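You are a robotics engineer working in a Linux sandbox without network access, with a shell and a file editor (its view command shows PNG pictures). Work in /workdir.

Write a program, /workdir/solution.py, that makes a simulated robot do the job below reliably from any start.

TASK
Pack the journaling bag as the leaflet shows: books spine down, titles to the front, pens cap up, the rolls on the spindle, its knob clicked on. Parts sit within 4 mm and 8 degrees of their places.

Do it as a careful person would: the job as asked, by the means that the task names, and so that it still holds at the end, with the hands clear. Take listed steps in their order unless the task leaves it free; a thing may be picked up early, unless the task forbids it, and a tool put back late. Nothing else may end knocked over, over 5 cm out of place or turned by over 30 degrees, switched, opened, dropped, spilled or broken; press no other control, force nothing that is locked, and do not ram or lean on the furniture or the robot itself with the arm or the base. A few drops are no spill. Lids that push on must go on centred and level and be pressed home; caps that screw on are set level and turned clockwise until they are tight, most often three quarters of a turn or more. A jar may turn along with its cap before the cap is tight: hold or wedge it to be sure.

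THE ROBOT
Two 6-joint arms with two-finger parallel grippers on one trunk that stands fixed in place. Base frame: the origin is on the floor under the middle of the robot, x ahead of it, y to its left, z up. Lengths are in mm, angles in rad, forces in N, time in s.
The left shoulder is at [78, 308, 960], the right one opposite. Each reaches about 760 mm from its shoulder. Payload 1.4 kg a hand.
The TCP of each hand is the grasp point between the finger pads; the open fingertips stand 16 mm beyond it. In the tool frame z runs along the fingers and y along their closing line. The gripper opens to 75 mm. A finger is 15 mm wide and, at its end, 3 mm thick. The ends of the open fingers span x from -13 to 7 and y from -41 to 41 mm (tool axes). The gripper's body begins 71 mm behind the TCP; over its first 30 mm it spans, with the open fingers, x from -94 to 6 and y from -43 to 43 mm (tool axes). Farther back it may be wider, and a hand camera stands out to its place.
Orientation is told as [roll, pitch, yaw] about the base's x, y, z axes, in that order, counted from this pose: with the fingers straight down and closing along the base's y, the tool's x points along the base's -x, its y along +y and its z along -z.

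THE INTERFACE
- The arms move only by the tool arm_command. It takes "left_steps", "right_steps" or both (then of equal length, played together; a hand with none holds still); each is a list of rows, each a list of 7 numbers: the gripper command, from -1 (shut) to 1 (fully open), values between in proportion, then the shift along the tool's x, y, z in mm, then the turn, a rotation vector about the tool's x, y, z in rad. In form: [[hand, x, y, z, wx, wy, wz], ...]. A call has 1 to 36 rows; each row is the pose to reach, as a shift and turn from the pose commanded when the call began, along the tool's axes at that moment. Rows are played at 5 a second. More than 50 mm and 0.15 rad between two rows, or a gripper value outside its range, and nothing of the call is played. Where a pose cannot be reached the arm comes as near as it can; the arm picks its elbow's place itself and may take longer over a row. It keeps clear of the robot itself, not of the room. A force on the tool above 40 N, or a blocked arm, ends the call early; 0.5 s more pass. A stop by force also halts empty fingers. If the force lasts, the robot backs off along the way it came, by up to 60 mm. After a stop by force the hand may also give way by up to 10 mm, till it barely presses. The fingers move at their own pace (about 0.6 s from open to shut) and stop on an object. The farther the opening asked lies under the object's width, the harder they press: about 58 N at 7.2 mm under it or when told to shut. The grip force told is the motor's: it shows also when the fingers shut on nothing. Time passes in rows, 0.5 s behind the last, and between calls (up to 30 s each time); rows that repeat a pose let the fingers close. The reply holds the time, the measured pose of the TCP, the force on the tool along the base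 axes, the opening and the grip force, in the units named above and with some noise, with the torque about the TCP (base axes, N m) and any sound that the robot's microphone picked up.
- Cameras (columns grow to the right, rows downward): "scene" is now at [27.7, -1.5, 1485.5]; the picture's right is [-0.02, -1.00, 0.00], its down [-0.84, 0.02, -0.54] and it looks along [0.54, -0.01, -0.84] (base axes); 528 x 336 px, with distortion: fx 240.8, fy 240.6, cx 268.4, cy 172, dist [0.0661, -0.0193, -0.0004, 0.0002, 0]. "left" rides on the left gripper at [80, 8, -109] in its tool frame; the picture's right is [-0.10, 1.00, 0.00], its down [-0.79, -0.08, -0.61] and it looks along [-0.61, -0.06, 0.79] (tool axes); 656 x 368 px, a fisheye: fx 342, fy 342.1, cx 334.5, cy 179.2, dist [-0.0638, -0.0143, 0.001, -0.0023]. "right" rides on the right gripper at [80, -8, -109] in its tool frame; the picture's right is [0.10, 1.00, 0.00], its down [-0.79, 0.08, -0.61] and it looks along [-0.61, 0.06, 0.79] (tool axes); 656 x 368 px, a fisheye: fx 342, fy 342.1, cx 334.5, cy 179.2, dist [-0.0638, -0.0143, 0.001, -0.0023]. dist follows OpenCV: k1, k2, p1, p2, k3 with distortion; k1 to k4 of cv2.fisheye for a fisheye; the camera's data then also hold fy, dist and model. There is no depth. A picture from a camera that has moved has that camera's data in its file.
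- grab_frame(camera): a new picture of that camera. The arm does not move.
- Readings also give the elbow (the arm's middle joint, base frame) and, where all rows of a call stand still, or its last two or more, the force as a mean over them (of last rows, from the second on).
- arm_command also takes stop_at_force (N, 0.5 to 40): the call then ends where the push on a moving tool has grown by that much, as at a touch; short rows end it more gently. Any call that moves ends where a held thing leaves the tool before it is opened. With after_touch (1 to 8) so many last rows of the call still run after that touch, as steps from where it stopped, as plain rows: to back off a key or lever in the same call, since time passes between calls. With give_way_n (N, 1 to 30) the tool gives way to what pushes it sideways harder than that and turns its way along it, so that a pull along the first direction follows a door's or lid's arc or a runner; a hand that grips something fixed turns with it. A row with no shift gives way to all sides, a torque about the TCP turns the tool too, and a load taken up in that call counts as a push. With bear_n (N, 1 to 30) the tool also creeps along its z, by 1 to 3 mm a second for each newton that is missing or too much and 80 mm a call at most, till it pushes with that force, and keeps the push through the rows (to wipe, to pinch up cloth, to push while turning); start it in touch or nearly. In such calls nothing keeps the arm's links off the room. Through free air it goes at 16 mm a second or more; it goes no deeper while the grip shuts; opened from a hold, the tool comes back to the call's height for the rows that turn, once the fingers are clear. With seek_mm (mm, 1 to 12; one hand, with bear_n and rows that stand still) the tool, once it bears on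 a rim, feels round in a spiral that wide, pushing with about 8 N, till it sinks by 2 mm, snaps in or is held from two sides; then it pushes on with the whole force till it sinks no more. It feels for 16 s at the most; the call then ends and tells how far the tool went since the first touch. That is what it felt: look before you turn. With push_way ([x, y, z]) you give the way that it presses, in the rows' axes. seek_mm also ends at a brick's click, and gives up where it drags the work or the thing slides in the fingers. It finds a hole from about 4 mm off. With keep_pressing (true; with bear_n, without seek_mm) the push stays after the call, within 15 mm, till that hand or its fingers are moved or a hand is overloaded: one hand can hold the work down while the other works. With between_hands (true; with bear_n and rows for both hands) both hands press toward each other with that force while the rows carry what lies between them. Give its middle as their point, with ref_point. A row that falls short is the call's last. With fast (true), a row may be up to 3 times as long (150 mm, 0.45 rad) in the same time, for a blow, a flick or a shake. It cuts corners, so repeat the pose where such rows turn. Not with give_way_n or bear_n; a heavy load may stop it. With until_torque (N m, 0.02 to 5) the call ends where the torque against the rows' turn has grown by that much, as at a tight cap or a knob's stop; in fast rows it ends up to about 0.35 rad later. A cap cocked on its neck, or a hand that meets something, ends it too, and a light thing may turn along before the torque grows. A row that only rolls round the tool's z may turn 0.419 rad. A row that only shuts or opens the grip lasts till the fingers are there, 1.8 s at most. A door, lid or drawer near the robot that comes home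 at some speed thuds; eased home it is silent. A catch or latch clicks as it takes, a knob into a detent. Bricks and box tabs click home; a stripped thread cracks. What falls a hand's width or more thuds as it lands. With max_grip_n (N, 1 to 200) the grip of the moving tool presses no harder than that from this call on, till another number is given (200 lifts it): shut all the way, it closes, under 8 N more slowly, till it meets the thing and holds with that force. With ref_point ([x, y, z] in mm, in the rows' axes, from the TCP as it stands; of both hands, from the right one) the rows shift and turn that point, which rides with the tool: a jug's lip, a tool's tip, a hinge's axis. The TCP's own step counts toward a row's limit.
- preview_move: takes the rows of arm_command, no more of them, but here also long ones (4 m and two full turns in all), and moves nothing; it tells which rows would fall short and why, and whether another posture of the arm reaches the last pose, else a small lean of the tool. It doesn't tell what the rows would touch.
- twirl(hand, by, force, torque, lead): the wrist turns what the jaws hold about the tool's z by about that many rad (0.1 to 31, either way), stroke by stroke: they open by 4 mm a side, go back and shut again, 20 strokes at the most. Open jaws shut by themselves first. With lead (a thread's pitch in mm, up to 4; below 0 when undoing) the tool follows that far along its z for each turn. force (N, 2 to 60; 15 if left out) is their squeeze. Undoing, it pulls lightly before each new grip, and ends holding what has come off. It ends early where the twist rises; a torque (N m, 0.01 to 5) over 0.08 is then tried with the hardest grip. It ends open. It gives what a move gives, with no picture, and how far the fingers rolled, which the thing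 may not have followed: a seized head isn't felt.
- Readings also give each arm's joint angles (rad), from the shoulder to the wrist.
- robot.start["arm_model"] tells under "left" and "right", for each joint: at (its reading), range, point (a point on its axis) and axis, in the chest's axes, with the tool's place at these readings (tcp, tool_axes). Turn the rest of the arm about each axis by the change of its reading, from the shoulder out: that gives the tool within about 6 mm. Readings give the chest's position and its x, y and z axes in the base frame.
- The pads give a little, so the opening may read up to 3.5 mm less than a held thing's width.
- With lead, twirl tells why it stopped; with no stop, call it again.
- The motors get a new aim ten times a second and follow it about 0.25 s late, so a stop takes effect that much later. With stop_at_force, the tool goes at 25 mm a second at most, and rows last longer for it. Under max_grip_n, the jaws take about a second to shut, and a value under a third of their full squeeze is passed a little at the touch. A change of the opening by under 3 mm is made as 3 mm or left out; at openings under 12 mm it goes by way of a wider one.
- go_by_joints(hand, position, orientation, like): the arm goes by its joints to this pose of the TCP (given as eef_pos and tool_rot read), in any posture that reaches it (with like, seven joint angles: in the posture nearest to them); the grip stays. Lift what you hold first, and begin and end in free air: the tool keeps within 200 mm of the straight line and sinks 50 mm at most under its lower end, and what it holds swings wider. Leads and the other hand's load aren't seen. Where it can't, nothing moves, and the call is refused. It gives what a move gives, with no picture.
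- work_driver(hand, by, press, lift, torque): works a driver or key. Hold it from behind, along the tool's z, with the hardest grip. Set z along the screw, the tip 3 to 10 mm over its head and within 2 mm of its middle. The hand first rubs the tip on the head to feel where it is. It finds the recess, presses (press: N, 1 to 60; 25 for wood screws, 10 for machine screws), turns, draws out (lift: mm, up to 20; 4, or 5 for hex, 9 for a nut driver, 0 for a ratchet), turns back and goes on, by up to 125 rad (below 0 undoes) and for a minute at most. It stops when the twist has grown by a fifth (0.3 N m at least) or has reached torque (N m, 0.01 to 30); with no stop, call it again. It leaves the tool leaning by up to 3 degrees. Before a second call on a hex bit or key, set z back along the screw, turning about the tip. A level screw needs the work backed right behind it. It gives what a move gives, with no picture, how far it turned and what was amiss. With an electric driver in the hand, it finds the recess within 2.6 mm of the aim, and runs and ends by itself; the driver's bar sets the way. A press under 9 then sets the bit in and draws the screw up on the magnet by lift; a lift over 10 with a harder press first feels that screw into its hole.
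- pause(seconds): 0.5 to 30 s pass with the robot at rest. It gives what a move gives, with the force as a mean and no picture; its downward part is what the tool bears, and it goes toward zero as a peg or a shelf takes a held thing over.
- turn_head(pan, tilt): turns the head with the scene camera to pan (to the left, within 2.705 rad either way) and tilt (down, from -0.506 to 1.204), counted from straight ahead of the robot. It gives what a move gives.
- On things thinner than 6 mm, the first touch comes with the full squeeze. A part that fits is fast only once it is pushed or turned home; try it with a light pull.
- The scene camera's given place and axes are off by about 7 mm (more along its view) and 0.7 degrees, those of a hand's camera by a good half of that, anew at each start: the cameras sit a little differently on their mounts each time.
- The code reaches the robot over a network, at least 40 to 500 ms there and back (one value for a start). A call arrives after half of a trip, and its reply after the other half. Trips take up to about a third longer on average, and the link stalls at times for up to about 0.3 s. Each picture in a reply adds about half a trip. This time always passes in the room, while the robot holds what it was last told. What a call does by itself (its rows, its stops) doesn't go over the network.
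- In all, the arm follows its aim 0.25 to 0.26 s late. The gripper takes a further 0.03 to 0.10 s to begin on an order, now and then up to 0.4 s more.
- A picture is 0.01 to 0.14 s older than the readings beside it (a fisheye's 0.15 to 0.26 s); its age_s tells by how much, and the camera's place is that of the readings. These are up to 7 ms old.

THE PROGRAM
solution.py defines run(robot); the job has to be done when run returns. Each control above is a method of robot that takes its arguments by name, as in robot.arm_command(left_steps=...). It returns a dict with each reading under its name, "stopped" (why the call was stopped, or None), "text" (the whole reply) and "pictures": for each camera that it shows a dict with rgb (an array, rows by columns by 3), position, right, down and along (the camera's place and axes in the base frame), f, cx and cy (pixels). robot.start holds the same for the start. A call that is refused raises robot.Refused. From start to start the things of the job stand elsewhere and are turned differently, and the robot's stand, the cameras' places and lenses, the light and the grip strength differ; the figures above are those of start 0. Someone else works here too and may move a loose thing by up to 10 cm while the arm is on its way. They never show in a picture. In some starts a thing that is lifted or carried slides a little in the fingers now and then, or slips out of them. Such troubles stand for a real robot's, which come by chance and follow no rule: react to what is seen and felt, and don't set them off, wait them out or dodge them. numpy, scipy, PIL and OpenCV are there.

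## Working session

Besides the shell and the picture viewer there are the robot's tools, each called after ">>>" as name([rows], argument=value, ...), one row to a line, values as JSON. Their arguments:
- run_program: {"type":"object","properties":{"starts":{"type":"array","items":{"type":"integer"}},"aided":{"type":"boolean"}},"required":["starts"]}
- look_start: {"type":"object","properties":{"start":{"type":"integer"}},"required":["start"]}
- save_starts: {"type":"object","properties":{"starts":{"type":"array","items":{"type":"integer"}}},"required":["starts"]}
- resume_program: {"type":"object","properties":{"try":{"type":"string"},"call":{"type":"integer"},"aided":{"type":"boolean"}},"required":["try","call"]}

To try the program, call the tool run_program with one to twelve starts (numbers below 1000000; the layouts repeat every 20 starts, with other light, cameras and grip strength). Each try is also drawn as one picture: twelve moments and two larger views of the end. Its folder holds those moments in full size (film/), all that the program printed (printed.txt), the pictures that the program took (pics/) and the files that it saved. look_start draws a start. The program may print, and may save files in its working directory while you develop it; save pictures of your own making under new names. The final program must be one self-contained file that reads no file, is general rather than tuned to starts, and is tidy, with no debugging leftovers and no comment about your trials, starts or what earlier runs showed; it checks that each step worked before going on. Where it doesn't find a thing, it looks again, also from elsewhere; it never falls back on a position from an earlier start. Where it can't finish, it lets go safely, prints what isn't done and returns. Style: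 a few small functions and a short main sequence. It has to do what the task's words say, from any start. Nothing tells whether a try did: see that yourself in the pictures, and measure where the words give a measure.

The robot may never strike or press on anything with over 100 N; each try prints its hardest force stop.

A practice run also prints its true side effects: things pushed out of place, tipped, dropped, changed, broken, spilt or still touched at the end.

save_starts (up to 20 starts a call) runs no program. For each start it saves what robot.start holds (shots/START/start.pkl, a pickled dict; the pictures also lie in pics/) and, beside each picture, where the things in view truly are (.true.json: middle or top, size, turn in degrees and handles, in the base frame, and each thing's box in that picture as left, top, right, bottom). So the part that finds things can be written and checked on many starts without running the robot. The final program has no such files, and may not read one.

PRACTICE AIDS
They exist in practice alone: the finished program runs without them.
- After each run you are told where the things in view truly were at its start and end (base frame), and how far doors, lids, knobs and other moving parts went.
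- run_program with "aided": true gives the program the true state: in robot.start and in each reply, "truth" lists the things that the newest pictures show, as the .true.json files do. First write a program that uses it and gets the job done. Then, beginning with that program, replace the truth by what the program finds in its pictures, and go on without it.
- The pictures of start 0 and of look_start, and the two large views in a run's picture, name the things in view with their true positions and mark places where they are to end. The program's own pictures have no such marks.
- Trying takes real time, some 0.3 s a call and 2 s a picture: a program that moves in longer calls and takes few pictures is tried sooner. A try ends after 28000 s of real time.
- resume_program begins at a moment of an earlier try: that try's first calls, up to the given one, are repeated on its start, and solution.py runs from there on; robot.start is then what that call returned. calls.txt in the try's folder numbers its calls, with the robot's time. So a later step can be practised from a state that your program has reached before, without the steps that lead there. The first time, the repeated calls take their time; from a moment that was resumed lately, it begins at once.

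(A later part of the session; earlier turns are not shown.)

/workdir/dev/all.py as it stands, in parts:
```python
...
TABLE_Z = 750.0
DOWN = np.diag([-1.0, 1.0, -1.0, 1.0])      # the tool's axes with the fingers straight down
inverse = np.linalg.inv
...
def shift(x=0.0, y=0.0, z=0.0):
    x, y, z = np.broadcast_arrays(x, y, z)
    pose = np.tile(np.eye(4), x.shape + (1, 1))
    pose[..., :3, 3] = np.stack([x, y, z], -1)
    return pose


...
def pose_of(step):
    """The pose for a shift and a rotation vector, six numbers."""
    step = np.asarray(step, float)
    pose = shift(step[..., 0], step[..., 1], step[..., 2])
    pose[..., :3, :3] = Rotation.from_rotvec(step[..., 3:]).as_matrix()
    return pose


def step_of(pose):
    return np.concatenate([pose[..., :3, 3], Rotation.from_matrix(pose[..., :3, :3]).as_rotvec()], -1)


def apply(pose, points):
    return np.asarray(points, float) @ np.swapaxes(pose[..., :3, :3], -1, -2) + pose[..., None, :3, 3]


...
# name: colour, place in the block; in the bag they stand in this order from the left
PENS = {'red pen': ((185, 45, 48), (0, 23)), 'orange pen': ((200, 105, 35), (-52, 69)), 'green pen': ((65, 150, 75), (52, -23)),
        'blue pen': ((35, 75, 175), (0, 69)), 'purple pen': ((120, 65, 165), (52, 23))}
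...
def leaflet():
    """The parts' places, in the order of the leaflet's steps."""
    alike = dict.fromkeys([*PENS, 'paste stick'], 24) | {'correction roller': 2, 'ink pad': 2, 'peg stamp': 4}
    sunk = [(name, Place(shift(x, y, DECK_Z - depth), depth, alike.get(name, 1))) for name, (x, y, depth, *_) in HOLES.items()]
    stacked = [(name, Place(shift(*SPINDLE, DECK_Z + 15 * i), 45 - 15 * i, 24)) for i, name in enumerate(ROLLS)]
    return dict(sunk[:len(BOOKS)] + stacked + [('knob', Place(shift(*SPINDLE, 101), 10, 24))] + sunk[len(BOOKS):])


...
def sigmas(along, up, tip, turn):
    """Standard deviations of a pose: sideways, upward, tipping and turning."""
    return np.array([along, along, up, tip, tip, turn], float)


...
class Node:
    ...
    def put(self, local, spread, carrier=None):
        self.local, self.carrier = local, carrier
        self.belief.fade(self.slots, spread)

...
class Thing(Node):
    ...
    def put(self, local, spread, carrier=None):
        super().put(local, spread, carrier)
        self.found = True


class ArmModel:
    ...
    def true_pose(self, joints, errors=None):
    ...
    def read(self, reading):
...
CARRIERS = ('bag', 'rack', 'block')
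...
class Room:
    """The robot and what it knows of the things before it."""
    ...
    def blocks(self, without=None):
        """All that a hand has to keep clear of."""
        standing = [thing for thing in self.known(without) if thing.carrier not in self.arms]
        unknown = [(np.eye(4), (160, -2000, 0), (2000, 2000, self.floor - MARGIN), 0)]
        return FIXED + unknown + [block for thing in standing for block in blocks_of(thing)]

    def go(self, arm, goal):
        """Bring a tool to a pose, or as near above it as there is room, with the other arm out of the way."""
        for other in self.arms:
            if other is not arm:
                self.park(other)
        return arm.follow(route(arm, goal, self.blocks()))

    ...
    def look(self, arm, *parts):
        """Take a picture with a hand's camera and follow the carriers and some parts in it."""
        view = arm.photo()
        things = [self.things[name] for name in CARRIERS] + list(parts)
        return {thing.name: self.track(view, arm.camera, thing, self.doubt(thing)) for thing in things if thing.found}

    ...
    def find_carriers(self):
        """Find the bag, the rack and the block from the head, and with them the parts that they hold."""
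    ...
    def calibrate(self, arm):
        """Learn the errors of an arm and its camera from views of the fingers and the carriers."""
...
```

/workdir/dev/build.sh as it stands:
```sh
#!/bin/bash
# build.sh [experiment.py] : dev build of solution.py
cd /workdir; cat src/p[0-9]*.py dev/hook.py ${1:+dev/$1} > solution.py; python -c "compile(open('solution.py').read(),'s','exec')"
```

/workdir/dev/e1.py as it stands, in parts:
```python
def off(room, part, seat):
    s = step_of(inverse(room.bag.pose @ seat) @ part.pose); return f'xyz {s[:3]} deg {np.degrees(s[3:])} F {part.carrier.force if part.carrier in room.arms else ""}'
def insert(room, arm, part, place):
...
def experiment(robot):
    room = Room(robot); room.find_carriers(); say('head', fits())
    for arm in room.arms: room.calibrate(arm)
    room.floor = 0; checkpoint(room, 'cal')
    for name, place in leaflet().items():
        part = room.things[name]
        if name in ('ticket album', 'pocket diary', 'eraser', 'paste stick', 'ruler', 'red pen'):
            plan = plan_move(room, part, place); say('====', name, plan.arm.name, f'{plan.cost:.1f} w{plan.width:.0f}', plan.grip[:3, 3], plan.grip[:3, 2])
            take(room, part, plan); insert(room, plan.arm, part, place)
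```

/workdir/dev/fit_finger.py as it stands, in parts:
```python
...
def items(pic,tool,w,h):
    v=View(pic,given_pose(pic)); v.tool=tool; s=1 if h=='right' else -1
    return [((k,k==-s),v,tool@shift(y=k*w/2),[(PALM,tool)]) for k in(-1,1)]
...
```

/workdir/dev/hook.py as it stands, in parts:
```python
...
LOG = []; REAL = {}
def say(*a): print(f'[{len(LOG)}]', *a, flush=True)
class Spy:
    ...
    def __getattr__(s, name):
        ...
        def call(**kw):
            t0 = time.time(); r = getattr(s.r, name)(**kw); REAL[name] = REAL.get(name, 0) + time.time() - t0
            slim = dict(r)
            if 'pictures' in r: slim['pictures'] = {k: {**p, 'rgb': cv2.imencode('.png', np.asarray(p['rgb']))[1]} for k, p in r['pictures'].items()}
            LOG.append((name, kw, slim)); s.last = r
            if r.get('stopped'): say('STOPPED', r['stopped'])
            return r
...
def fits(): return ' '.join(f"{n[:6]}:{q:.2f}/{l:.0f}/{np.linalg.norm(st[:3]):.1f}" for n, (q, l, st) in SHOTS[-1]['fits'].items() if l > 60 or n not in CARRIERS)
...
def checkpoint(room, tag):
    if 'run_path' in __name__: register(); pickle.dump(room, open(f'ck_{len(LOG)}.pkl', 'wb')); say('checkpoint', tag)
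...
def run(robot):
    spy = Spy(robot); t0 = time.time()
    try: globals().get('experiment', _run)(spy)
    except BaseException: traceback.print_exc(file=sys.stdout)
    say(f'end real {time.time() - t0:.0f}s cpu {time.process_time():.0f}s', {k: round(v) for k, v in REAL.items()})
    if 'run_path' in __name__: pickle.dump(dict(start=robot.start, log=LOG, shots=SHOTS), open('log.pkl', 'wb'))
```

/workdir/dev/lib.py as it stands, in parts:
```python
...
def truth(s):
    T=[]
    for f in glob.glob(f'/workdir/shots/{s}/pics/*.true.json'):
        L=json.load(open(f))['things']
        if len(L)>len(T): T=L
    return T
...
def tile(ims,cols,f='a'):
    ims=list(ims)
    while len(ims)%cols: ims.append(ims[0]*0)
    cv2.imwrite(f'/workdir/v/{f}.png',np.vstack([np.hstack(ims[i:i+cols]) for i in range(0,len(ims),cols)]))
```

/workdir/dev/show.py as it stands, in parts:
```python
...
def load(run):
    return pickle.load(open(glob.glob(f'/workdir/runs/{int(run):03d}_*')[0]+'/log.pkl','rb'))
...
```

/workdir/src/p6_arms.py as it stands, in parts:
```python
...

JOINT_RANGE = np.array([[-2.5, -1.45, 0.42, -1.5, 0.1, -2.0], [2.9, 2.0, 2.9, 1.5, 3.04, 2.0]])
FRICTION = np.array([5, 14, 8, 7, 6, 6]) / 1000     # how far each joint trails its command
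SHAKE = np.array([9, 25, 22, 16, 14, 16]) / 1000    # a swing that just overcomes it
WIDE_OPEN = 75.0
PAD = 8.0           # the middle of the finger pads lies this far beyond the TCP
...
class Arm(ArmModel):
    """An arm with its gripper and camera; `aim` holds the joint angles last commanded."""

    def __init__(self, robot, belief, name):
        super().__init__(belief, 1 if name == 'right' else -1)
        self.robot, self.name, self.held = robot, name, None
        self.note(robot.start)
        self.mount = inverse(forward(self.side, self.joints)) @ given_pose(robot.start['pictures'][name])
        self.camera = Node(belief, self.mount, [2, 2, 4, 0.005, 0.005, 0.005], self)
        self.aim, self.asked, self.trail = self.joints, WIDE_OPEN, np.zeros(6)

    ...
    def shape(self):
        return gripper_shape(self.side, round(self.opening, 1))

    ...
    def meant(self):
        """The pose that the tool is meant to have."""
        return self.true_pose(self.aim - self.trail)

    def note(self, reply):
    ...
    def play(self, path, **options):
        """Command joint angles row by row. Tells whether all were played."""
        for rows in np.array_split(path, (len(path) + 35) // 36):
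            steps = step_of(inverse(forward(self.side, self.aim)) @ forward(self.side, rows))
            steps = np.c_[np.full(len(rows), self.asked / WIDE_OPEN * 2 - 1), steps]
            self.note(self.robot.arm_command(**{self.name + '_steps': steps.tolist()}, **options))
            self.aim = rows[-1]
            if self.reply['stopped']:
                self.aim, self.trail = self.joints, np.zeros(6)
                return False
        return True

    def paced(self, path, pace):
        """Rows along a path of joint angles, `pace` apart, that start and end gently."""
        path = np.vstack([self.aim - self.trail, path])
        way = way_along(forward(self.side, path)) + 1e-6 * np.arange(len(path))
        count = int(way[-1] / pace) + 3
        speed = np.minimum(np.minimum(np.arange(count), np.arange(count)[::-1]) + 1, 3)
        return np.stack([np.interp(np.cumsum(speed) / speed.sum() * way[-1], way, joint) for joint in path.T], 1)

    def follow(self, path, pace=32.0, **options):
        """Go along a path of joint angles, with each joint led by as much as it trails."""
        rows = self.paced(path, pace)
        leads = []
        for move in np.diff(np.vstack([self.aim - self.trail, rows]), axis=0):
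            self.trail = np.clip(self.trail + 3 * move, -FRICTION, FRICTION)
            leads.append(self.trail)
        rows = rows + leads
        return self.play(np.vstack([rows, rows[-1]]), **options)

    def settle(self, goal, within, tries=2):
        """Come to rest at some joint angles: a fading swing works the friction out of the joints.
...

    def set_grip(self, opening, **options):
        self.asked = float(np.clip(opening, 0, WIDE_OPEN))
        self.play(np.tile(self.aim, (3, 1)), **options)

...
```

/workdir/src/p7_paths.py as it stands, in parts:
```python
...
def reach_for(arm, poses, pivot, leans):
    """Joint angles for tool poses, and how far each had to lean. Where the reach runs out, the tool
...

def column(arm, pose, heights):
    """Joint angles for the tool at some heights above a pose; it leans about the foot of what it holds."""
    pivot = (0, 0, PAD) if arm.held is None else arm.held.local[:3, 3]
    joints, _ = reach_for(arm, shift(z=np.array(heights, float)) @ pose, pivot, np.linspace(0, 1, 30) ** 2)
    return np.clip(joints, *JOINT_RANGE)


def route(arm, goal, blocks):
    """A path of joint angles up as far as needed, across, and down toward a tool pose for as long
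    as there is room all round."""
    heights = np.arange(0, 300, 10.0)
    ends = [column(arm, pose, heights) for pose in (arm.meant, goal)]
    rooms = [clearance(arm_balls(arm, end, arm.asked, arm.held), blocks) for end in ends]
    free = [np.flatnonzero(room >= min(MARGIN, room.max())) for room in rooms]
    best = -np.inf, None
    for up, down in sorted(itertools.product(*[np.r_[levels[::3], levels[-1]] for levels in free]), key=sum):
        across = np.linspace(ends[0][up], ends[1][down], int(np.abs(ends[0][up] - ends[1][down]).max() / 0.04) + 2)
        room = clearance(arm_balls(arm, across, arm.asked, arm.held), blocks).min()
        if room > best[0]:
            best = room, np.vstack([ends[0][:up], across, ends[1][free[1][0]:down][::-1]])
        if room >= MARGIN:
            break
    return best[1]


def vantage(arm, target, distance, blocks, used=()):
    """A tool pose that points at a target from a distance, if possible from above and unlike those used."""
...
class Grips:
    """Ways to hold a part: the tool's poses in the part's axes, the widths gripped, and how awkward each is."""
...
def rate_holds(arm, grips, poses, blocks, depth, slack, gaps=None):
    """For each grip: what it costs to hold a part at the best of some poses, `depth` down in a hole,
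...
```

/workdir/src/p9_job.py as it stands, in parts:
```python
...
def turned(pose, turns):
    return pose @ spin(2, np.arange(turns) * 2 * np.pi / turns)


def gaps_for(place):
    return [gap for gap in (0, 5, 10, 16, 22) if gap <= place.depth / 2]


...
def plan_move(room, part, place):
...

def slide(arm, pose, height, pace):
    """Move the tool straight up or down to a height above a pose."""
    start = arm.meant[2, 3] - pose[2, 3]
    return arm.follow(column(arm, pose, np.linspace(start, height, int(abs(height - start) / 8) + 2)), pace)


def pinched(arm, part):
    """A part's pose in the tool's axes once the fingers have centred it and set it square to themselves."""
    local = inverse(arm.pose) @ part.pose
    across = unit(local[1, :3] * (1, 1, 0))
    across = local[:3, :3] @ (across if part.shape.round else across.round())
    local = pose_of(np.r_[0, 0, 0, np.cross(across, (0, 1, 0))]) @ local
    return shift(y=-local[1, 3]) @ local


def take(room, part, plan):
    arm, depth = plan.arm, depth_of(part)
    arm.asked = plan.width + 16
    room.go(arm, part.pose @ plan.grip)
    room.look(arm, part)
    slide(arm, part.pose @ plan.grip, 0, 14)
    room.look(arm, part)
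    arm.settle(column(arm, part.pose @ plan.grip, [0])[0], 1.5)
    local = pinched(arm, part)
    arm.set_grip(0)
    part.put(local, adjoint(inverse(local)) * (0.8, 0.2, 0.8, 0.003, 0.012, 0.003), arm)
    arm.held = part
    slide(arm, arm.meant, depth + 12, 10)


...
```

View /workdir/start0/pics/000_scene.png

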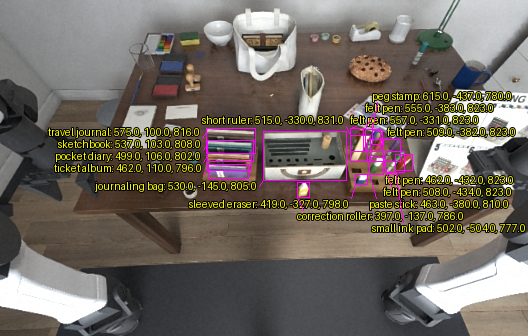

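```bash
cd /workdir; cat dev/lib.py dev/show.py dev/replay10.py; ls runs runs/010*; ls shots/0 shots/0/pics; cat runs/010*/printed.txt | head -120
```

```text
import glob,pickle,json,time,sys
exec(compile(''.join(open(f).read() for f in sorted(glob.glob('/workdir/src/p[0-9]*.py'))),'/workdir/dev/all.py','exec'))
open('/workdir/dev/all.py','w').write(''.join(open(f).read() for f in sorted(glob.glob('/workdir/src/p[0-9]*.py'))))
np.set_printoptions(suppress=True,linewidth=170,precision=2)
def truth(s):
    T=[]
    for f in glob.glob(f'/workdir/shots/{s}/pics/*.true.json'):
        L=json.load(open(f))['things']
        if len(L)>len(T): T=L
    return T
def overlay(view,outs,s=2,crop=None,gain=1):
    im=cv2.resize(np.clip(view.picture['rgb'][...,::-1]*float(gain),0,255).astype(np.uint8),None,fx=s,fy=s,interpolation=cv2.INTER_CUBIC)
    k=im.shape[1]/view.size[0]
    for o in outs:
        if len(o.pixels)==0: continue
        d,l=o.match(np.zeros(6),2.)
        for p,a,b in zip(o.pixels,d,l):
            c=(0,255,0) if b>.3 and abs(a)<.7 else (0,255,255) if b>.3 else (0,0,255)
            cv2.circle(im,tuple(((p+.5)*k-.5).round().astype(int)),0 if s<2 else 1,c,-1)
    if crop is not None:
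        (x,y),w=crop; im=cv2.getRectSubPix(im,(int(w*s),int(w*s)),(float(x*s),float(y*s)))
    return im[::-1,::-1] if view.fisheye else im
def tile(ims,cols,f='a'):
    ims=list(ims)
    while len(ims)%cols: ims.append(ims[0]*0)
    cv2.imwrite(f'/workdir/v/{f}.png',np.vstack([np.hstack(ims[i:i+cols]) for i in range(0,len(ims),cols)]))
# show.py run cols scale call.. [-n] : pictures of a logged run with the fitted outlines
from lib import *
SH={'bag':bag_shape(),'rack':rack_shape(),'block':block_shape()}|part_shapes()
def load(run):
    return pickle.load(open(glob.glob(f'/workdir/runs/{int(run):03d}_*')[0]+'/log.pkl','rb'))
def picture(D,call):
    p=dict(list(D['log'][call-1-D.get('first',0)][2]['pictures'].values())[0]); p['rgb']=cv2.imdecode(p['rgb'],1); return p
def shot(D,call): return [s for s in D['shots'] if s['call']==call][-1]
def outlines(D,call,names=None):
    s=shot(D,call); v=View(picture(D,call),s['camera']); hands=[(gripper_shape(a,round(w,1)),p) for a,w,p in s['arms']]
    sc={n:(SH[n],p) for n,p in s['poses'].items()}
    return v,[Outline(v,*sc[n],hands+[x for k,x in sc.items() if k!=n],2000) for n in names or s['fits'] if n in sc]
if __name__=='__main__':
    a=[x for x in sys.argv[1:] if x[0]!='-']; D=load(a[0]); ims=[]
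    calls=list(map(int,a[3:])) or [s['call'] for s in D['shots']]
    for c in calls:
        try: v,o=outlines(D,c)
        except IndexError: p=picture(D,c); v,o=View(p,given_pose(p)),[]
        im=overlay(v,[] if '-n' in sys.argv else o,max(float(a[2]),1),gain=1.3); im=cv2.resize(np.ascontiguousarray(im),(int(656*float(a[2])),int(368*float(a[2]))),interpolation=cv2.INTER_AREA)
        cv2.putText(im,str(c),(4,16),0,.55,(0,255,255),1); ims.append(im)
    tile(ims,int(a[1]))
from shapefit import *
class Fake:
    def __init__(s,D): s.D=D; s.start=D['start']; s.i=0
    def grab_frame(s,camera): return {'pictures':{camera:picture(s.D,s.i)}}
    def turn_head(s,**k): pass
def replay(D,names,verbose=True):
    R=Fake(D); room=Room(R); room.park=lambda a:None; R.i=D['shots'][0]['call']
    for a in room.arms: a.note(D['log'][R.i-2][2])
    room.find_carriers(); first=set(); names=list(names); out=[]
    for i,(what,kw,rep) in enumerate(D['log'],1):
        R.i=i
        if what=='arm_command':
            arm=room.arms['right_steps' in kw]; g=kw[arm.name+'_steps'][-1][0]
            if g==-1 and arm.held is None:
                part=room.things[names.pop(0)]; local=pinched(arm,part); part.put(local,adjoint(inverse(local))*(0.8,0.2,0.8,0.003,0.012,0.003),arm); arm.held=part
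            elif g>-1 and arm.held is not None:
                part=arm.held; arm.held=None; pl=leaflet()[part.name]; part.put(min(turned(pl.pose,pl.turns),key=lambda p:np.abs(step_of(inverse(room.bag.pose@p)@part.pose)[5])),sigmas(.7,3,.025,.01),room.bag)
            arm.note(rep)
        if what=='grab_frame' and kw['camera']!='scene':
            arm=room.arms[kw['camera']=='right']; old=shot(D,i)['fits']; view=arm.photo(); fits={}
            if arm not in first:
                first.add(arm); slope=-adjoint(arm.camera.local)@arm.camera.slope_from(arm); fit=fit_outline(view,arm.shape,arm.pose,room.belief.spread_of(slope),[]); room.belief.fuse(slope,fit.info,fit.pull)
            for n in old:
                t=room.things[n]; before=inverse(arm.camera.pose)@t.pose
                f=room.track(view,arm.camera,t,room.doubt(t) if i>22 else np.zeros(6)); fits[n]=(f.quality,f.length,step_of(inverse(before)@inverse(arm.camera.pose)@t.pose))
            out.append(dict(call=i,fits=fits,camera=arm.camera.pose,poses={t.name:t.pose for t in room.known()},arms=[(a.side,a.opening,a.pose) for a in room.arms]))
            if verbose:
                p=arm.held; e='' if p is None else str(step_of(inverse(room.bag.pose@leaflet()[p.name].pose)@p.pose)[:3]-(0,0,leaflet()[p.name].depth))
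                print(i,arm.name[0],' '.join(f"{n[:6]}:{q:.2f}/{l:.0f}/{np.linalg.norm(st[:3]):.1f}" for n,(q,l,st) in fits.items() if l>60),e)
    return room,out
if __name__=='__main__':
    D=load(10); room,D['shots']=replay(D,['ticket album','pocket diary','eraser','paste stick','ruler','red pen'])
    pickle.dump(D['shots'],open('/tmp/shots10.pkl','wb'))
    for a in room.arms: print(a.errors*np.r_[[1e3]*6,1,1,1,[1e3]*8,1,1,1,1e3,1e3,1e3])
runs:
002_start1
003_start0
004_start0
005_start5
006_start5
007_start13
008_start13
009_start13
010_start13
011_start13
012_start0
012_start15
012_start7
013_start13

runs/010_start13:
calls.txt
ck_106.pkl
ck_143.pkl
ck_173.pkl
ck_22.pkl
ck_36.pkl
ck_55.pkl
ck_77.pkl
film
film.png
log.pkl
pics
printed.txt
solution.py
shots/0:
pics
start.pkl

shots/0/pics:
000_left.json
000_left.png
000_left.true.json
000_right.json
000_right.png
000_right.true.json
000_scene.json
000_scene.png
000_scene.true.json
[4] head bag:0.55/818/2.0 rack:0.41/145/2.3 block:0.45/221/1.8
[22] checkpoint cal
[22] ==== ticket album left 0.5 w10 [-2.1  0.  73.7] [ 0.3 -0.  -1. ]
[25] look l bag:0.48/835/2.9 rack:0.25/577/4.6 ticket:0.44/622/1.9
[27] look l bag:0.30/254/1.2 rack:0.24/444/1.5 ticket:0.42/805/2.1
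[31] put cost [0.1] gap 0 opening 9.1
[33] look l bag:0.42/2446/1.2 block:0.31/68/0.5 ticket:0.43/736/2.0
[33] above xyz [ 1.5 -1.4 71. ] deg [-0.  -0.8 -0.5] F [-4.   2.9 -1.6]
[34] hover xyz [ 0.7 -3.1 49.1] deg [-0.6  0.3 -0.2] F [ 3.3 -1.6  0.2]
[35] settled xyz [ 0.  -2.6 48.3] deg [-0.5  0.3 -0.3] F [ 1.4  0.5 -0.8]
[36] look l bag:0.45/2883/2.0 ticket:0.43/767/0.3
[36] seen xyz [ 0.8 -3.6 47.4] deg [-0.8  0.4 -0.4] F [ 1.4  0.5 -0.8]
[36] checkpoint ticket album
[38] settled xyz [-0.1  0.5 53.5] deg [ 0.2 -0.   0.1] F [-2.3  0.9 -0.9]
[39] pushed xyz [ 0.7 -0.3 33.7] deg [ 0.   0.1 -0.1] F [ 1.1 -0.8 -0.4]
[40] down xyz [ 1.1 -0.4  6.2] deg [ 0.3  0.2 -0.1] F [ 2.6 -1.4  6. ]
[41] look l bag:0.43/3437/0.8 ticket:0.40/642/0.2
[44] look l bag:0.44/2912/1.8 block:0.42/79/0.6 ticket:0.50/611/0.7
[44] left xyz [-0.6 -0.1  6.8] deg [-0.6  1.8  0. ] F 
[44] ==== pocket diary left 3.0 w12 [-3.1  0.  90.4] [ 0.4 -0.  -0.9]
[46] look l bag:0.43/1001/1.0 rack:0.21/600/0.7 block:0.34/101/1.0 pocket:0.37/637/1.7
[48] look l bag:0.34/392/0.5 rack:0.29/705/1.6 pocket:0.31/865/0.6
[50] put cost [2.1] gap 22 opening 11.4
[52] look l bag:0.41/1455/1.0 block:0.40/85/0.4 pocket:0.36/750/1.2
[52] above xyz [ -0.6  -1.5 120.4] deg [ 4.1 -2.1 -0.2] F [-1.7  0.9 -2.3]
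[53] hover xyz [-0.8 -2.8 50.7] deg [-0.5  0.4  0.2] F [ 1.6 -0.9 -0.5]
[54] settled xyz [ 0.3 -0.6 52.7] deg [-0.1  0.2 -0.1] F [-2.7  1.6 -1.3]
[55] look l bag:0.41/2275/1.4 pocket:0.40/743/0.4
[55] seen xyz [ 1.  -1.2 52.6] deg [-0.5  0.1 -0.1] F [-2.7  1.6 -1.3]
[55] checkpoint pocket diary
[57] settled xyz [ 1.7  1.8 60. ] deg [ 0.8 -0.5 -0. ] F [-1.1  1.1 -2. ]
[58] pushed xyz [-1.  -1.2 28.6] deg [-0.5  0.4 -0. ] F [ 4.2 -3.4  0.1]
[59] down xyz [-0.9 -1.2 15.1] deg [-0.5  0.5 -0. ] F [ 3.5 -2.1 -1. ]
[60] look l bag:0.39/2755/0.6 pocket:0.39/686/0.1
[63] look l bag:0.39/2167/1.1 block:0.45/61/0.3 pocket:0.37/510/0.6
[63] left xyz [-0.7 -1.2  5.7] deg [-0.4  0.7  0. ] F 
[63] ==== eraser right 0.8 w22 [-0.  -2.1 53.7] [ 0.   0.3 -1. ]
[66] look r bag:0.42/1500/2.7 block:0.51/1064/1.7 eraser:0.59/222/0.4
[68] look r bag:0.37/1052/1.1 block:0.44/1222/0.6 eraser:0.55/264/0.5
[72] put cost [0.1] gap 0 opening 18.6
[74] look r bag:0.39/2768/2.6 rack:0.12/608/1.9 block:0.28/101/0.2 eraser:0.35/212/1.7
[74] above xyz [ 3.1  2.9 70.7] deg [ 1.2 -0.2 -0. ] F [-2.4 -2.8 -1.3]
[75] hover xyz [ 0.3 -0.3 24.8] deg [-0.2 -0.1  0.1] F [4.7 5.1 0.6]
[76] settled xyz [ 0.3  0.7 24.6] deg [ 0.1 -0.1  0.1] F [-1.1 -0.6 -0.8]
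[77] look r bag:0.33/2911/2.3 rack:0.07/768/0.7 eraser:0.40/157/0.4
[77] seen xyz [-0.3 -2.2 25.4] deg [ 0.2 -0.1  0.3] F [-1.1 -0.6 -0.8]
[77] checkpoint eraser
[79] settled xyz [-1.5 -0.9 27.3] deg [ 0.1 -0.   0.3] F [0.8 0.2 0.3]
[80] pushed xyz [ 0.8 -1.5 18.5] deg [0.1 0.2 0. ] F [-0.4  1.8  5.8]
[81] look r bag:0.35/2842/1.1 rack:0.08/739/1.0 eraser:0.44/135/0.5
[81] contact xyz [ 0.9 -1.3 19.6] deg [ 0.3  0.2 -0.1] F [-0.4  1.8  5.8]
[83] settled xyz [ 0.9  1.1 24.1] deg [-0.1  0.1 -0.2] F [ 0.5  0.7 -0.1]
[84] pushed xyz [ 0.4  0.1 18.7] deg [0.2 0.7 0.1] F [-1.5 -0.1  4.3]
[85] look r bag:0.35/2870/1.0 rack:0.07/737/1.0 eraser:0.38/145/0.3
[85] contact xyz [ 0.5 -0.2 19.5] deg [ 0.1  0.6 -0. ] F [-1.5 -0.1  4.3]
[88] settled xyz [ 0.2 -0.6 24.9] deg [-0.1  0.  -0.1] F [ 1.2  0.5 -0.8]
[89] pushed xyz [-0.5 -0.3  5.1] deg [-0.1  0.1 -0.1] F [-0.2  0.4  0.3]
[90] down xyz [-1.1  0.  -2.1] deg [-0.   0.2 -0. ] F [1.4 1.7 5. ]
[91] look r bag:0.38/2586/1.8 rack:0.08/795/0.7 eraser:0.39/63/0.2
[94] look r bag:0.35/2974/0.5 rack:0.32/688/0.3 eraser:0.35/158/1.9
[94] left xyz [-0.8 -0.6 -1.6] deg [ 1.4 -0.4 -0.3] F 
[94] ==== paste stick right 0.3 w20 [-1.  -0.3 78.9] [ 0.1  0.  -1. ]
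[96] look r bag:0.35/1086/1.4 block:0.48/1104/1.8 paste :0.55/164/0.5
[98] look r bag:0.39/632/2.8 block:0.42/1177/0.8 paste :0.44/256/0.7
[101] put cost [0.] gap 0 opening 18.6
[103] look r bag:0.31/2359/3.2 paste :0.30/233/2.4
[103] above xyz [ 1.3  0.7 79. ] deg [ 0.1 -0.1 -0.5] F [1.1 0.4 0.9]
[104] hover xyz [ 0.3  0.5 38.5] deg [ 0.   0.1 -0.3] F [ 0.3 -0.5  0.2]
[105] settled xyz [ 1.2  0.4 34.9] deg [ 0.  -0.1 -0.2] F [-0.5 -0.2 -1.4]
[106] look r bag:0.38/2579/3.8 paste :0.31/227/2.4
[106] seen xyz [-3.4 -0.7 35.4] deg [ 0.2  0.4 -0.3] F [-0.5 -0.2 -1.4]
[106] checkpoint paste stick
[108] settled xyz [-0.8 -1.9 34. ] deg [-0.2 -0.1  0.4] F [-0.1 -0.2 -0.4]
[109] pushed xyz [-1.4  2.  25.5] deg [ 0.2  0.3 -0.3] F [1.4 1.3 5.7]
[110] look r bag:0.37/2543/0.8 paste :0.42/206/0.4
[110] contact xyz [ 0.6  1.7 25.8] deg [ 0.4  0.2 -0.4] F [1.4 1.3 5.7]
[112] settled xyz [ 1.3  1.1 34.8] deg [ 0.1  0.1 -0.2] F [ 0.3  0.3 -0.1]
[113] pushed xyz [-0.3  0.7 26. ] deg [0.2 0.1 0. ] F [2.  1.  5.5]
[114] look r bag:0.38/2567/1.1 paste :0.40/201/0.3
[114] contact xyz [ 1.7  0.5 26.2] deg [ 0.4 -0.1 -0.1] F [2.  1.  5.5]
[117] settled xyz [-0.8  0.6 35.9] deg [0.1 0.1 0. ] F [-1.2 -0.8  0.2]
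[118] pushed xyz [-1.9  1.  26.3] deg [ 0.1  0.3 -0. ] F [1.2 1.8 7.9]
[119] look r bag:0.37/2564/0.6 paste :0.39/239/0.2
[119] contact xyz [-0.3  0.5 26.2] deg [ 0.3  0.1 -0. ] F [1.2 1.8 7.9]
[122] settled xyz [ 3.  -0.6 33.8] deg [-0.3 -0.3 -0.2] F [-1.6 -0.9 -1.3]
[123] pushed xyz [-2.7  3.  26.4] deg [ 0.7  0.5 -0.1] F [1.6 2.2 6.4]
[124] look r bag:0.38/2587/0.6 paste :0.42/224/0.1
[124] contact xyz [-1.5  2.1 26.7] deg [ 0.7  0.4 -0.1] F [1.6 2.2 6.4]
[126] down xyz [-1.5  4.  24.6] deg [ 1.7 -0.1  0.3] F [-0.5  2.9 14.8]
[127] look r bag:0.40/2594/2.0 paste :0.43/219/0.1
[130] look r bag:0.36/2667/3.0 paste :0.12/168/3.6
[130] left xyz [0. 0. 0.] deg [-0.  0.  0.] F 
[130] ==== ruler right 0.1 w4 [  0.   0. 144.] [-0. -0. -1.]
[132] look r bag:0.31/1236/2.3 block:0.51/673/2.3 ruler:0.49/136/0.2
[134] look r bag:0.33/686/1.0 block:0.50/850/1.2 ruler:0.42/246/0.3
[138] put cost [0.] gap 0 opening 2.7
[140] look r bag:0.37/2074/2.0 rack:0.11/114/0.9 ruler:0.42/241/1.1
[140] above xyz [ 4.1  2.  69.7] deg [ 0.6  0.1 -0.3] F [-4.6 -2.2 -1.6]
[141] hover xyz [-0.5 -1.  52.8] deg [-0.  -0.1  0.4] F [2.  1.3 1.3]
[142] settled xyz [-0.8 -0.3 52.2] deg [ 0.2 -0.   0.1] F [-0.3 -0.7  0.6]
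[143] look r bag:0.37/2263/1.6 rack:0.15/92/0.4 ruler:0.38/245/0.3
[143] seen xyz [ 1.4 -0.6 51.8] deg [ 0.3 -0.2 -0.1] F [-0.3 -0.7  0.6]
[143] checkpoint ruler
[145] settled xyz [ 0.  -0.9 51.7] deg [ 0.1 -0.1 -0. ] F [-0.5 -1.3 -0.8]
[146] pushed xyz [-1.8  0.5 42.4] deg [0.5 0.4 0.2] F [2.1 1.8 3.6]
[147] look r bag:0.36/2277/1.6 rack:0.11/85/0.4 ruler:0.36/239/0.3
[147] contact xyz [ 0.9  0.5 42.2] deg [ 0.7  0.2 -0. ] F [2.1 1.8 3.6]
[150] settled xyz [ 0.8 -0.4 48.8] deg [-0.2 -0.1 -0.1] F [-0.1  0.9 -1.1]
[151] pushed xyz [-0.6  2.5 42.5] deg [ 0.8  0.6 -0.2] F [2.6 1.8 4.3]
[152] look r bag:0.38/2223/1.2 rack:0.11/68/0.1 ruler:0.41/216/0.2
[152] contact xyz [ 1.4  2.  42.1] deg [ 0.9  0.4 -0.3] F [2.6 1.8 4.3]
[155] settled xyz [ 0.9  0.5 50.7] deg [ 0.2 -0.1 -0.1] F [ 0.7  0.  -0.3]
[156] pushed xyz [-0.6  0.6 34. ] deg [ 0.1  0.1 -0. ] F [2.7 1.7 0.9]
[157] down xyz [-1.9  0.7 -2.7] deg [ 0.3  0.3 -0. ] F [0.9 1.1 3.2]
[158] look r bag:0.39/2521/0.5 ruler:0.46/191/0.1
[161] look r bag:0.39/2273/1.3 ruler:0.49/192/0.5
[161] left xyz [ 0.1 -0.1  0.5] deg [ 0.2  0.  -0.1] F 
[161] ==== red pen right 0.3 w13 [ -2.1   0.  128.7] [ 0.3 -0.  -1. ]
[163] look r bag:0.40/294/3.2 block:0.50/1138/1.5 red pe:0.33/155/0.2
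[165] look r bag:0.31/73/1.2 block:0.49/1164/1.3 red pe:0.35/257/0.2
```

```bash
cd /workdir; python - <<'E'
import re
p='src/p6_arms.py'; s=open(p).read()
s=s.replace("""JOINT_RANGE = np.array([[-2.5, -1.45, 0.42, -1.5, 0.1, -2.0], [2.9, 2.0, 2.9, 1.5, 3.04, 2.0]])
FRICTION = np.array([5, 14, 8, 7, 6, 6]) / 1000     # how far each joint trails its command
SHAKE = np.array([9, 25, 22, 16, 14, 16]) / 1000    # a swing that just overcomes it
""","""JOINT_RANGE = np.array([[-2.5, -1.45, 0.45, -1.45, 0.1, -2.0], [2.9, 2.0, 2.9, 1.45, 3.04, 2.0]])
FRICTION = np.array([4, 15, 9, 7, 6, 6]) / 1000     # how far each joint trails its command
""")
s=s.replace('''    """An arm with its gripper and camera; `aim` holds the joint angles last commanded."""''','''    """An arm with its gripper and camera. The joint angles last commanded, `aim`, lead those
    that are meant by the `trail` of friction and by the `sag` that is left."""''')
s=s.replace("self.aim, self.asked, self.trail = self.joints, WIDE_OPEN, np.zeros(6)","self.asked = WIDE_OPEN\n        self.relax()")
s=s.replace('''        """The pose that the tool is meant to have."""
        return self.true_pose(self.aim - self.trail)
''','''        return self.aim - self.trail - self.sag

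    def relax(self):
        self.aim, self.trail, self.sag = self.joints, np.zeros(6), np.zeros(6)
''')
s=s.replace("                self.aim, self.trail = self.joints, np.zeros(6)\n","                self.relax()\n")
s=s.replace("path = np.vstack([self.aim - self.trail, path])","path = np.vstack([self.meant, path])")
a=s.index("    def follow("); b=s.index("    def set_grip(")
s=s[:a]+'''    def follow(self, path, pace=32.0, touching=False):
        """Go along a path of joint angles, with each joint led by as much as it trails."""
        rows, leads = self.paced(path, pace), []
        for move in np.diff(np.vstack([self.meant, rows]), axis=0):
            self.trail = np.clip(self.trail + 3 * move, -FRICTION, FRICTION)
            leads.append(self.trail + self.sag)
        rows = rows + leads
        played = self.play(np.vstack([rows, rows[-1]]))
        if played and not touching:
            lag = self.aim - self.joints
            self.trail = np.where(np.abs(self.trail) < FRICTION, np.clip(lag - self.sag, -FRICTION, FRICTION), self.trail)
            self.sag = lag - self.trail
        return played

    def press(self, way, force, **options):
        """Push along a direction in the room till the tool bears with some force."""
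        self.play(np.tile(self.aim, (12, 1)), bear_n=force, push_way=(way @ self.pose[:3, :3]).tolist(), **options)
        self.relax()

'''+s[b:]
open(p,'w').write(s)
p='src/p7_paths.py'; s=open(p).read()
s=s.replace("for pose in (arm.meant, goal)]","for pose in (arm.true_pose(arm.meant), goal)]")
s=s.replace('''def column(arm, pose, heights):
    """Joint angles for the tool at some heights above a pose; it leans about the foot of what it holds."""
    pivot = (0, 0, PAD) if arm.held is None else arm.held.local[:3, 3]
    joints, _ = reach_for(arm, shift(z=np.array(heights, float)) @ pose, pivot, np.linspace(0, 1, 30) ** 2)
    return np.clip(joints, *JOINT_RANGE)
''','''def column(arm, pose, heights, twist=np.zeros(3)):
    """Joint angles for the tool at some heights above a pose. It leans about the foot of what it
    holds where it must, and turns about it by `twist` for each of the lowest 20 mm."""
    pivot, heights = (0, 0, PAD) if arm.held is None else arm.held.local[:3, 3], np.array(heights, float)
    foot, turns = shift(*apply(pose, [pivot])[0]), np.clip(heights, 0, 20)[:, None] * twist
    poses = shift(z=heights) @ foot @ pose_of(np.c_[0 * turns, turns]) @ inverse(foot) @ pose
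    return np.clip(reach_for(arm, poses, pivot, np.linspace(0, 1, 30) ** 2)[0], *JOINT_RANGE)


def steady_twist(arm, pose):
    """A slight twist with which no joint stands still on the way down to a pose. Joints that keep
    going one way keep their trail, so the tool ends where it is sent."""
    twists = np.array(list(itertools.product((-1, 0, 1), repeat=3))) * 0.001
    moves = column(arm, pose, np.full(len(twists), 10), twists) - column(arm, pose, [0])
    return twists[(np.minimum(np.abs(moves) / FRICTION, 1).sum(1) - 100 * np.abs(twists).sum(1)).argmax()]
''')
open(p,'w').write(s)
p='src/p9_job.py'; s=open(p).read()
a=s.index("def slide("); b=s.index("def pinched(")
s=s[:a]+'''def slide(arm, pose, height, pace, twist=np.zeros(3), touching=False):
    """Move the tool straight up or down to a height above a pose."""
    start = arm.true_pose(arm.meant)[2, 3] - pose[2, 3]
    heights = np.linspace(start, height, int(abs(height - start) / 8) + 2)
    return arm.follow(column(arm, pose, heights[1:], twist), pace, touching)


'''+s[b:]
s=s.replace("""    arm.settle(column(arm, part.pose @ plan.grip, [0])[0], 1.5)
""","")
s=s.replace("slide(arm, arm.meant, depth + 12, 10)","slide(arm, arm.true_pose(arm.meant), depth + 12, 10)")
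open(p,'w').write(s)
p='dev/hook.py'; s=open(p).read()
s=s.replace("""            if 'pictures' in r: slim['pictures'] = {k: {**p, 'rgb': cv2.imencode('.png', np.asarray(p['rgb']))[1]} for k, p in r['pictures'].items()}""","""            if 'pictures' in r: slim['pictures'] = {k: {**p, 'rgb': cv2.imencode('.png', np.asarray(p['rgb']))[1]} for k, p in r['pictures'].items()}
            if 'sound' in r and r['sound']: say('SOUND', r['sound'])""")
s=s.replace("def say(*a): print(f'[{len(LOG)}]', *a, flush=True)","""NOTES = open('notes.txt', 'w') if 'run_path' in __name__ else sys.stdout
def say(*a): print(f'[{len(LOG)}]', *a, flush=True, file=NOTES)""")
s=s.replace("    say(f'end real","    print(f'end real")
s=s.replace("cpu {time.process_time():.0f}s',","cpu {time.process_time():.0f}s rss {__import__(\"resource\").getrusage(0).ru_maxrss // 1000}',")
open(p,'w').write(s)
E
cat > dev/e3.py <<'E'

def off(room, part, seat):
    s = step_of(inverse(room.bag.pose @ seat) @ part.pose); return f'xyz {s[:3]} deg {np.degrees(s[3:])} F {part.carrier.force if part.carrier in room.arms else ""}'
def insert(room, arm, part, place, wrong):
    grips = Grips(inverse(part.local)[None], np.array([arm.opening]), np.zeros(1))
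    cost, poses, gaps = rate_holds(arm, grips, turned(room.bag.pose @ place.pose, place.turns), room.blocks(), place.depth, 5, gaps_for(place))
    seat, gap = inverse(room.bag.pose) @ poses[0], gaps[0]
    say('put cost', cost, 'gap', gap, 'opening', arm.opening)
    mouth = lambda: room.bag.pose @ seat @ shift(*wrong, place.depth) @ inverse(part.local)
    height = lambda: (inverse(room.bag.pose @ seat) @ part.pose)[2, 3]
    room.go(arm, mouth()); room.look(arm, part); say('above', off(room, part, seat))
    twist = steady_twist(arm, mouth()); say('twist', twist * 1000, 'joints', np.round(arm.joints, 2).tolist())
    slide(arm, mouth(), 11, 8, twist); say('hover', off(room, part, seat), 'sag', arm.sag * 1000)
    room.look(arm, part); say('seen', off(room, part, seat))
    slide(arm, mouth(), 2.5, 3, twist); say('near', off(room, part, seat), 'sag', arm.sag * 1000)
    slide(arm, mouth(), -10, 3, touching=True); say('pushed', off(room, part, seat))
    if height() > place.depth - 5:
        room.look(arm, part); say('contact', off(room, part, seat)); bag = room.bag.pose
        arm.press(np.array([0, 0, -1.0]), 10, seek_mm=5); say('SEEK', off(room, part, seat), arm.reply['text'][:400].replace('\n', ' | '))
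        room.look(arm, part); say('sought', off(room, part, seat), 'bag moved', step_of(inverse(bag) @ room.bag.pose)[:2])
        if height() > place.depth - 5: say('FAILED'); return False
    else:
        slide(arm, arm.pose @ shift(), 0, 6) if False else None
        wrong = (0, 0); slide(arm, mouth(), gap - place.depth - (5 if gap == 0 else 0), 6, touching=True); say('down', off(room, part, seat))
    arm.set_grip(arm.opening + 8); arm.held = None
    part.put(seat, sigmas(0.7, 3, 0.025, 0 if part.shape.round else 0.01), room.bag)
    slide(arm, arm.pose, 45, 12); room.look(arm, part); say('left', off(room, part, seat)); return True
def experiment(robot):
    room = Room(robot); room.find_carriers(); say('head', fits())
    x = np.mean([room.things[n].pose[0, 3] for n in CARRIERS]); say('carriers', [room.things[n].pose[:2, 3] for n in CARRIERS])
    for arm in room.arms:
        room.calibrate(arm); used = []
        for y in (60, 250, 440):
            for dx in (-70, 70):
                pose = vantage(arm, np.array([x + dx, -arm.side * y, TABLE_Z]), 270, room.blocks(), used[-1:])
                if pose is not None: used.append(pose); room.go(arm, pose); room.look(arm)
    room.floor = 0; checkpoint(room, 'cal')
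    for name in ('ticket album', 'pocket diary', 'eraser', 'paste stick', 'ruler', 'red pen', 'orange pen'):
        part, place = room.things[name], leaflet()[name]
        plan = plan_move(room, part, place); say('====', name, plan.arm.name, f'{plan.cost:.1f} w{plan.width:.0f}', plan.grip[:3, 3], plan.grip[:3, 2])
        if plan.cost > 12: continue
        if plan.arm.side > 0: room.floor = 990 if room.arms[1].pose[1, 3] < -480 else 0; room.go(plan.arm, part.pose @ plan.grip); room.floor = 0
        take(room, part, plan)
        if not insert(room, plan.arm, part, place, (2, 2) if name in ('orange pen', 'paste stick', 'pocket diary') else (0, 0)): break
E
dev/build.sh e3.py; python - <<'E'
import pickle
D=pickle.load(open('/workdir/runs/010_start13/log.pkl','rb'))
r=D['log'][39][2]; print(r.keys()); print(r['text'])
E
```

```text
dict_keys(['stopped', 'text', 'time_s', 'left_eef_pos', 'left_tool_rot', 'left_force', 'left_wrist_torque', 'left_gripper_width', 'left_finger_force', 'left_joint angles', 'left_elbow', 'right_eef_pos', 'right_tool_rot', 'right_force', 'right_wrist_torque', 'right_gripper_width', 'right_finger_force', 'right_joint angles', 'right_elbow', "left joints allow a turn about the tool's z of", 'chest position', 'chest axes', 'head pan, tilt', 'pictures'])
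time_s: 125.4
left_eef_pos: [468.3, -3.3, 841.9]
left_tool_rot: [0.002, -0.265, -1.681]
left_force: [2.6, -1.4, 6.0]
left_wrist_torque: [0.34, 0.06, 0.01]
left_gripper_width: 9.1
left_finger_force: 59.7
left_joint angles: [0.637, 1.025, 0.0, 0.827, 1.152, 1.344, -1.026]
left_elbow: [257.0, 154.0, 1096.8]
right_eef_pos: [199.3, -528.1, 1027.7]
right_tool_rot: [0.016, -0.028, -1.011]
right_force: [0.7, 0.0, 0.3]
right_wrist_torque: [-0.03, 0.03, -0.01]
right_gripper_width: 74.9
right_finger_force: 0.1
right_joint angles: [-1.03, 0.141, 0.0, 1.478, 1.494, 1.553, -0.019]
right_elbow: [89.0, -349.1, 1221.0]
left joints allow a turn about the tool's z of: [0.873, -3.142]
chest position: [-0.1, -0.0, 960.1]
chest axes: [[1.0, 0.0, 0.0001], [0.0, 1.0, 0.0], [-0.0001, 0.0, 1.0]]
head pan, tilt: [0.002, 1.0]
```

```bash
cd /workdir/dev; export OMP_NUM_THREADS=1 OPENBLAS_NUM_THREADS=1; python - <<'E'
from lib import *
for t in truth(13): print(t)
E
cat > fake.py <<'E'
# a purely kinematic robot with perfect sight, for checking the logic
from lib import *
NAMES={'journaling bag':'bag','book rack':'rack','pen block':'block'}
class Fake:
    Refused=Exception
    def __init__(s,n):
        s.start=pickle.load(open(f'/workdir/shots/{n}/start.pkl','rb')); s.state=dict(s.start); s.cmd={}; s.calls=0; s.rows=0
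        for a in ('left','right'):
            p=shift(*s.start[a+'_eef_pos']); p[:3,:3]=Rotation.from_euler('xyz',s.start[a+'_tool_rot']).as_matrix(); s.cmd[a]=p@DOWN
        s.state.update(stopped=None,text=''); s.width=0
    def arm_command(s,left_steps=None,right_steps=None,**k):
        a,rows=('left',left_steps) if left_steps else ('right',right_steps); rows=np.array(rows); s.calls+=1; s.rows+=len(rows)
        P=s.cmd[a]@pose_of(rows[:,1:]); Q=np.concatenate([s.cmd[a][None],P]); d=step_of(inverse(Q[:-1])@Q[1:])
        assert len(rows)<=36 and np.linalg.norm(d[:,:3],axis=1).max()<50 and np.linalg.norm(d[:,3:],axis=1).max()<.15, d
        s.cmd[a]=P[-1]; s.state[a+'_eef_pos']=P[-1][:3,3]; s.state[a+'_tool_rot']=Rotation.from_matrix((P[-1]@DOWN)[:3,:3]).as_euler('xyz')
        s.state[a+'_gripper_width']=max((rows[-1,0]+1)*37.5,s.width if rows[-1,0]==-1 else 0)
        return dict(s.state)
    def turn_head(s,**k): pass
E
```

```text
{'name': 'journaling bag', 'centre': [465.0, -49.0, 805.0], 'size': [270.0, 150.0, 111.0], 'yaw': -97.0, 'tilt': 0, 'foot_top_z': [750.0, 861.0], 'box': [267, 109, 345, 170]}
{'name': 'ticket album', 'centre': [353.0, 205.0, 796.0], 'size': [125.0, 10.0, 80.0], 'yaw': -88.0, 'tilt': 0, 'foot_top_z': [756.0, 836.0], 'box': [216, 144, 252, 158]}
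{'name': 'pocket diary', 'centre': [391.0, 207.0, 802.0], 'size': [140.0, 12.0, 92.0], 'yaw': -88.0, 'tilt': 0, 'foot_top_z': [756.0, 848.0], 'box': [216, 132, 256, 150]}
{'name': 'sketchbook', 'centre': [429.0, 208.0, 808.0], 'size': [148.0, 14.0, 105.0], 'yaw': -88.0, 'tilt': 0, 'foot_top_z': [756.0, 861.0], 'box': [217, 123, 258, 142]}
{'name': 'travel journal', 'centre': [467.0, 209.0, 816.0], 'size': [160.0, 16.0, 120.0], 'yaw': -88.0, 'tilt': 0, 'foot_top_z': [756.0, 876.0], 'box': [218, 109, 261, 126]}
{'name': 'felt pen', 'centre': [453.0, -322.0, 823.0], 'size': [13.0, 13.0, 135.0], 'yaw': -87.0, 'tilt': 0, 'foot_top_z': [756.0, 891.0]}
{'name': 'felt pen', 'centre': [496.0, -267.0, 823.0], 'size': [13.0, 13.0, 135.0], 'yaw': -87.0, 'tilt': 0, 'foot_top_z': [756.0, 891.0]}
{'name': 'felt pen', 'centre': [411.0, -377.0, 823.0], 'size': [13.0, 13.0, 135.0], 'yaw': -87.0, 'tilt': 0, 'foot_top_z': [756.0, 891.0], 'box': [401, 152, 415, 162]}
{'name': 'felt pen', 'centre': [499.0, -319.0, 823.0], 'size': [13.0, 13.0, 135.0], 'yaw': -87.0, 'tilt': 0, 'foot_top_z': [756.0, 891.0]}
{'name': 'felt pen', 'centre': [456.0, -374.0, 823.0], 'size': [13.0, 13.0, 135.0], 'yaw': -87.0, 'tilt': 0, 'foot_top_z': [756.0, 891.0], 'box': [407, 140, 413, 147]}
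{'name': 'short ruler', 'centre': [454.0, -270.0, 831.0], 'size': [26.0, 4.0, 150.0], 'yaw': -87.0, 'tilt': 3, 'foot_top_z': [756.0, 906.0], 'box': [359, 142, 375, 154]}
{'name': 'paste stick', 'centre': [407.0, -325.0, 810.0], 'size': [20.0, 20.0, 85.0], 'yaw': -87.0, 'tilt': 0, 'foot_top_z': [768.0, 853.0], 'box': [375, 157, 392, 169]}
{'name': 'sleeved eraser', 'centre': [358.0, -276.0, 798.0], 'size': [22.0, 12.0, 60.0], 'yaw': -87.0, 'tilt': 0, 'foot_top_z': [768.0, 828.0], 'box': [361, 170, 373, 178]}
{'name': 'correction roller', 'centre': [291.0, -153.0, 786.0], 'size': [30.0, 16.0, 72.0], 'yaw': -30.0, 'tilt': 0, 'foot_top_z': [750.0, 822.0], 'box': [322, 181, 333, 193]}
{'name': 'peg stamp', 'centre': [295.0, -6.0, 780.0], 'size': [18.0, 18.0, 61.0], 'yaw': -155.0, 'tilt': 0, 'foot_top_z': [750.0, 811.0], 'box': [284, 172, 292, 183]}
{'name': 'small ink pad', 'centre': [293.0, -314.0, 777.0], 'size': [36.0, 17.0, 54.0], 'yaw': 65.0, 'tilt': 0, 'foot_top_z': [750.0, 804.0], 'box': [365, 188, 384, 202]}
```

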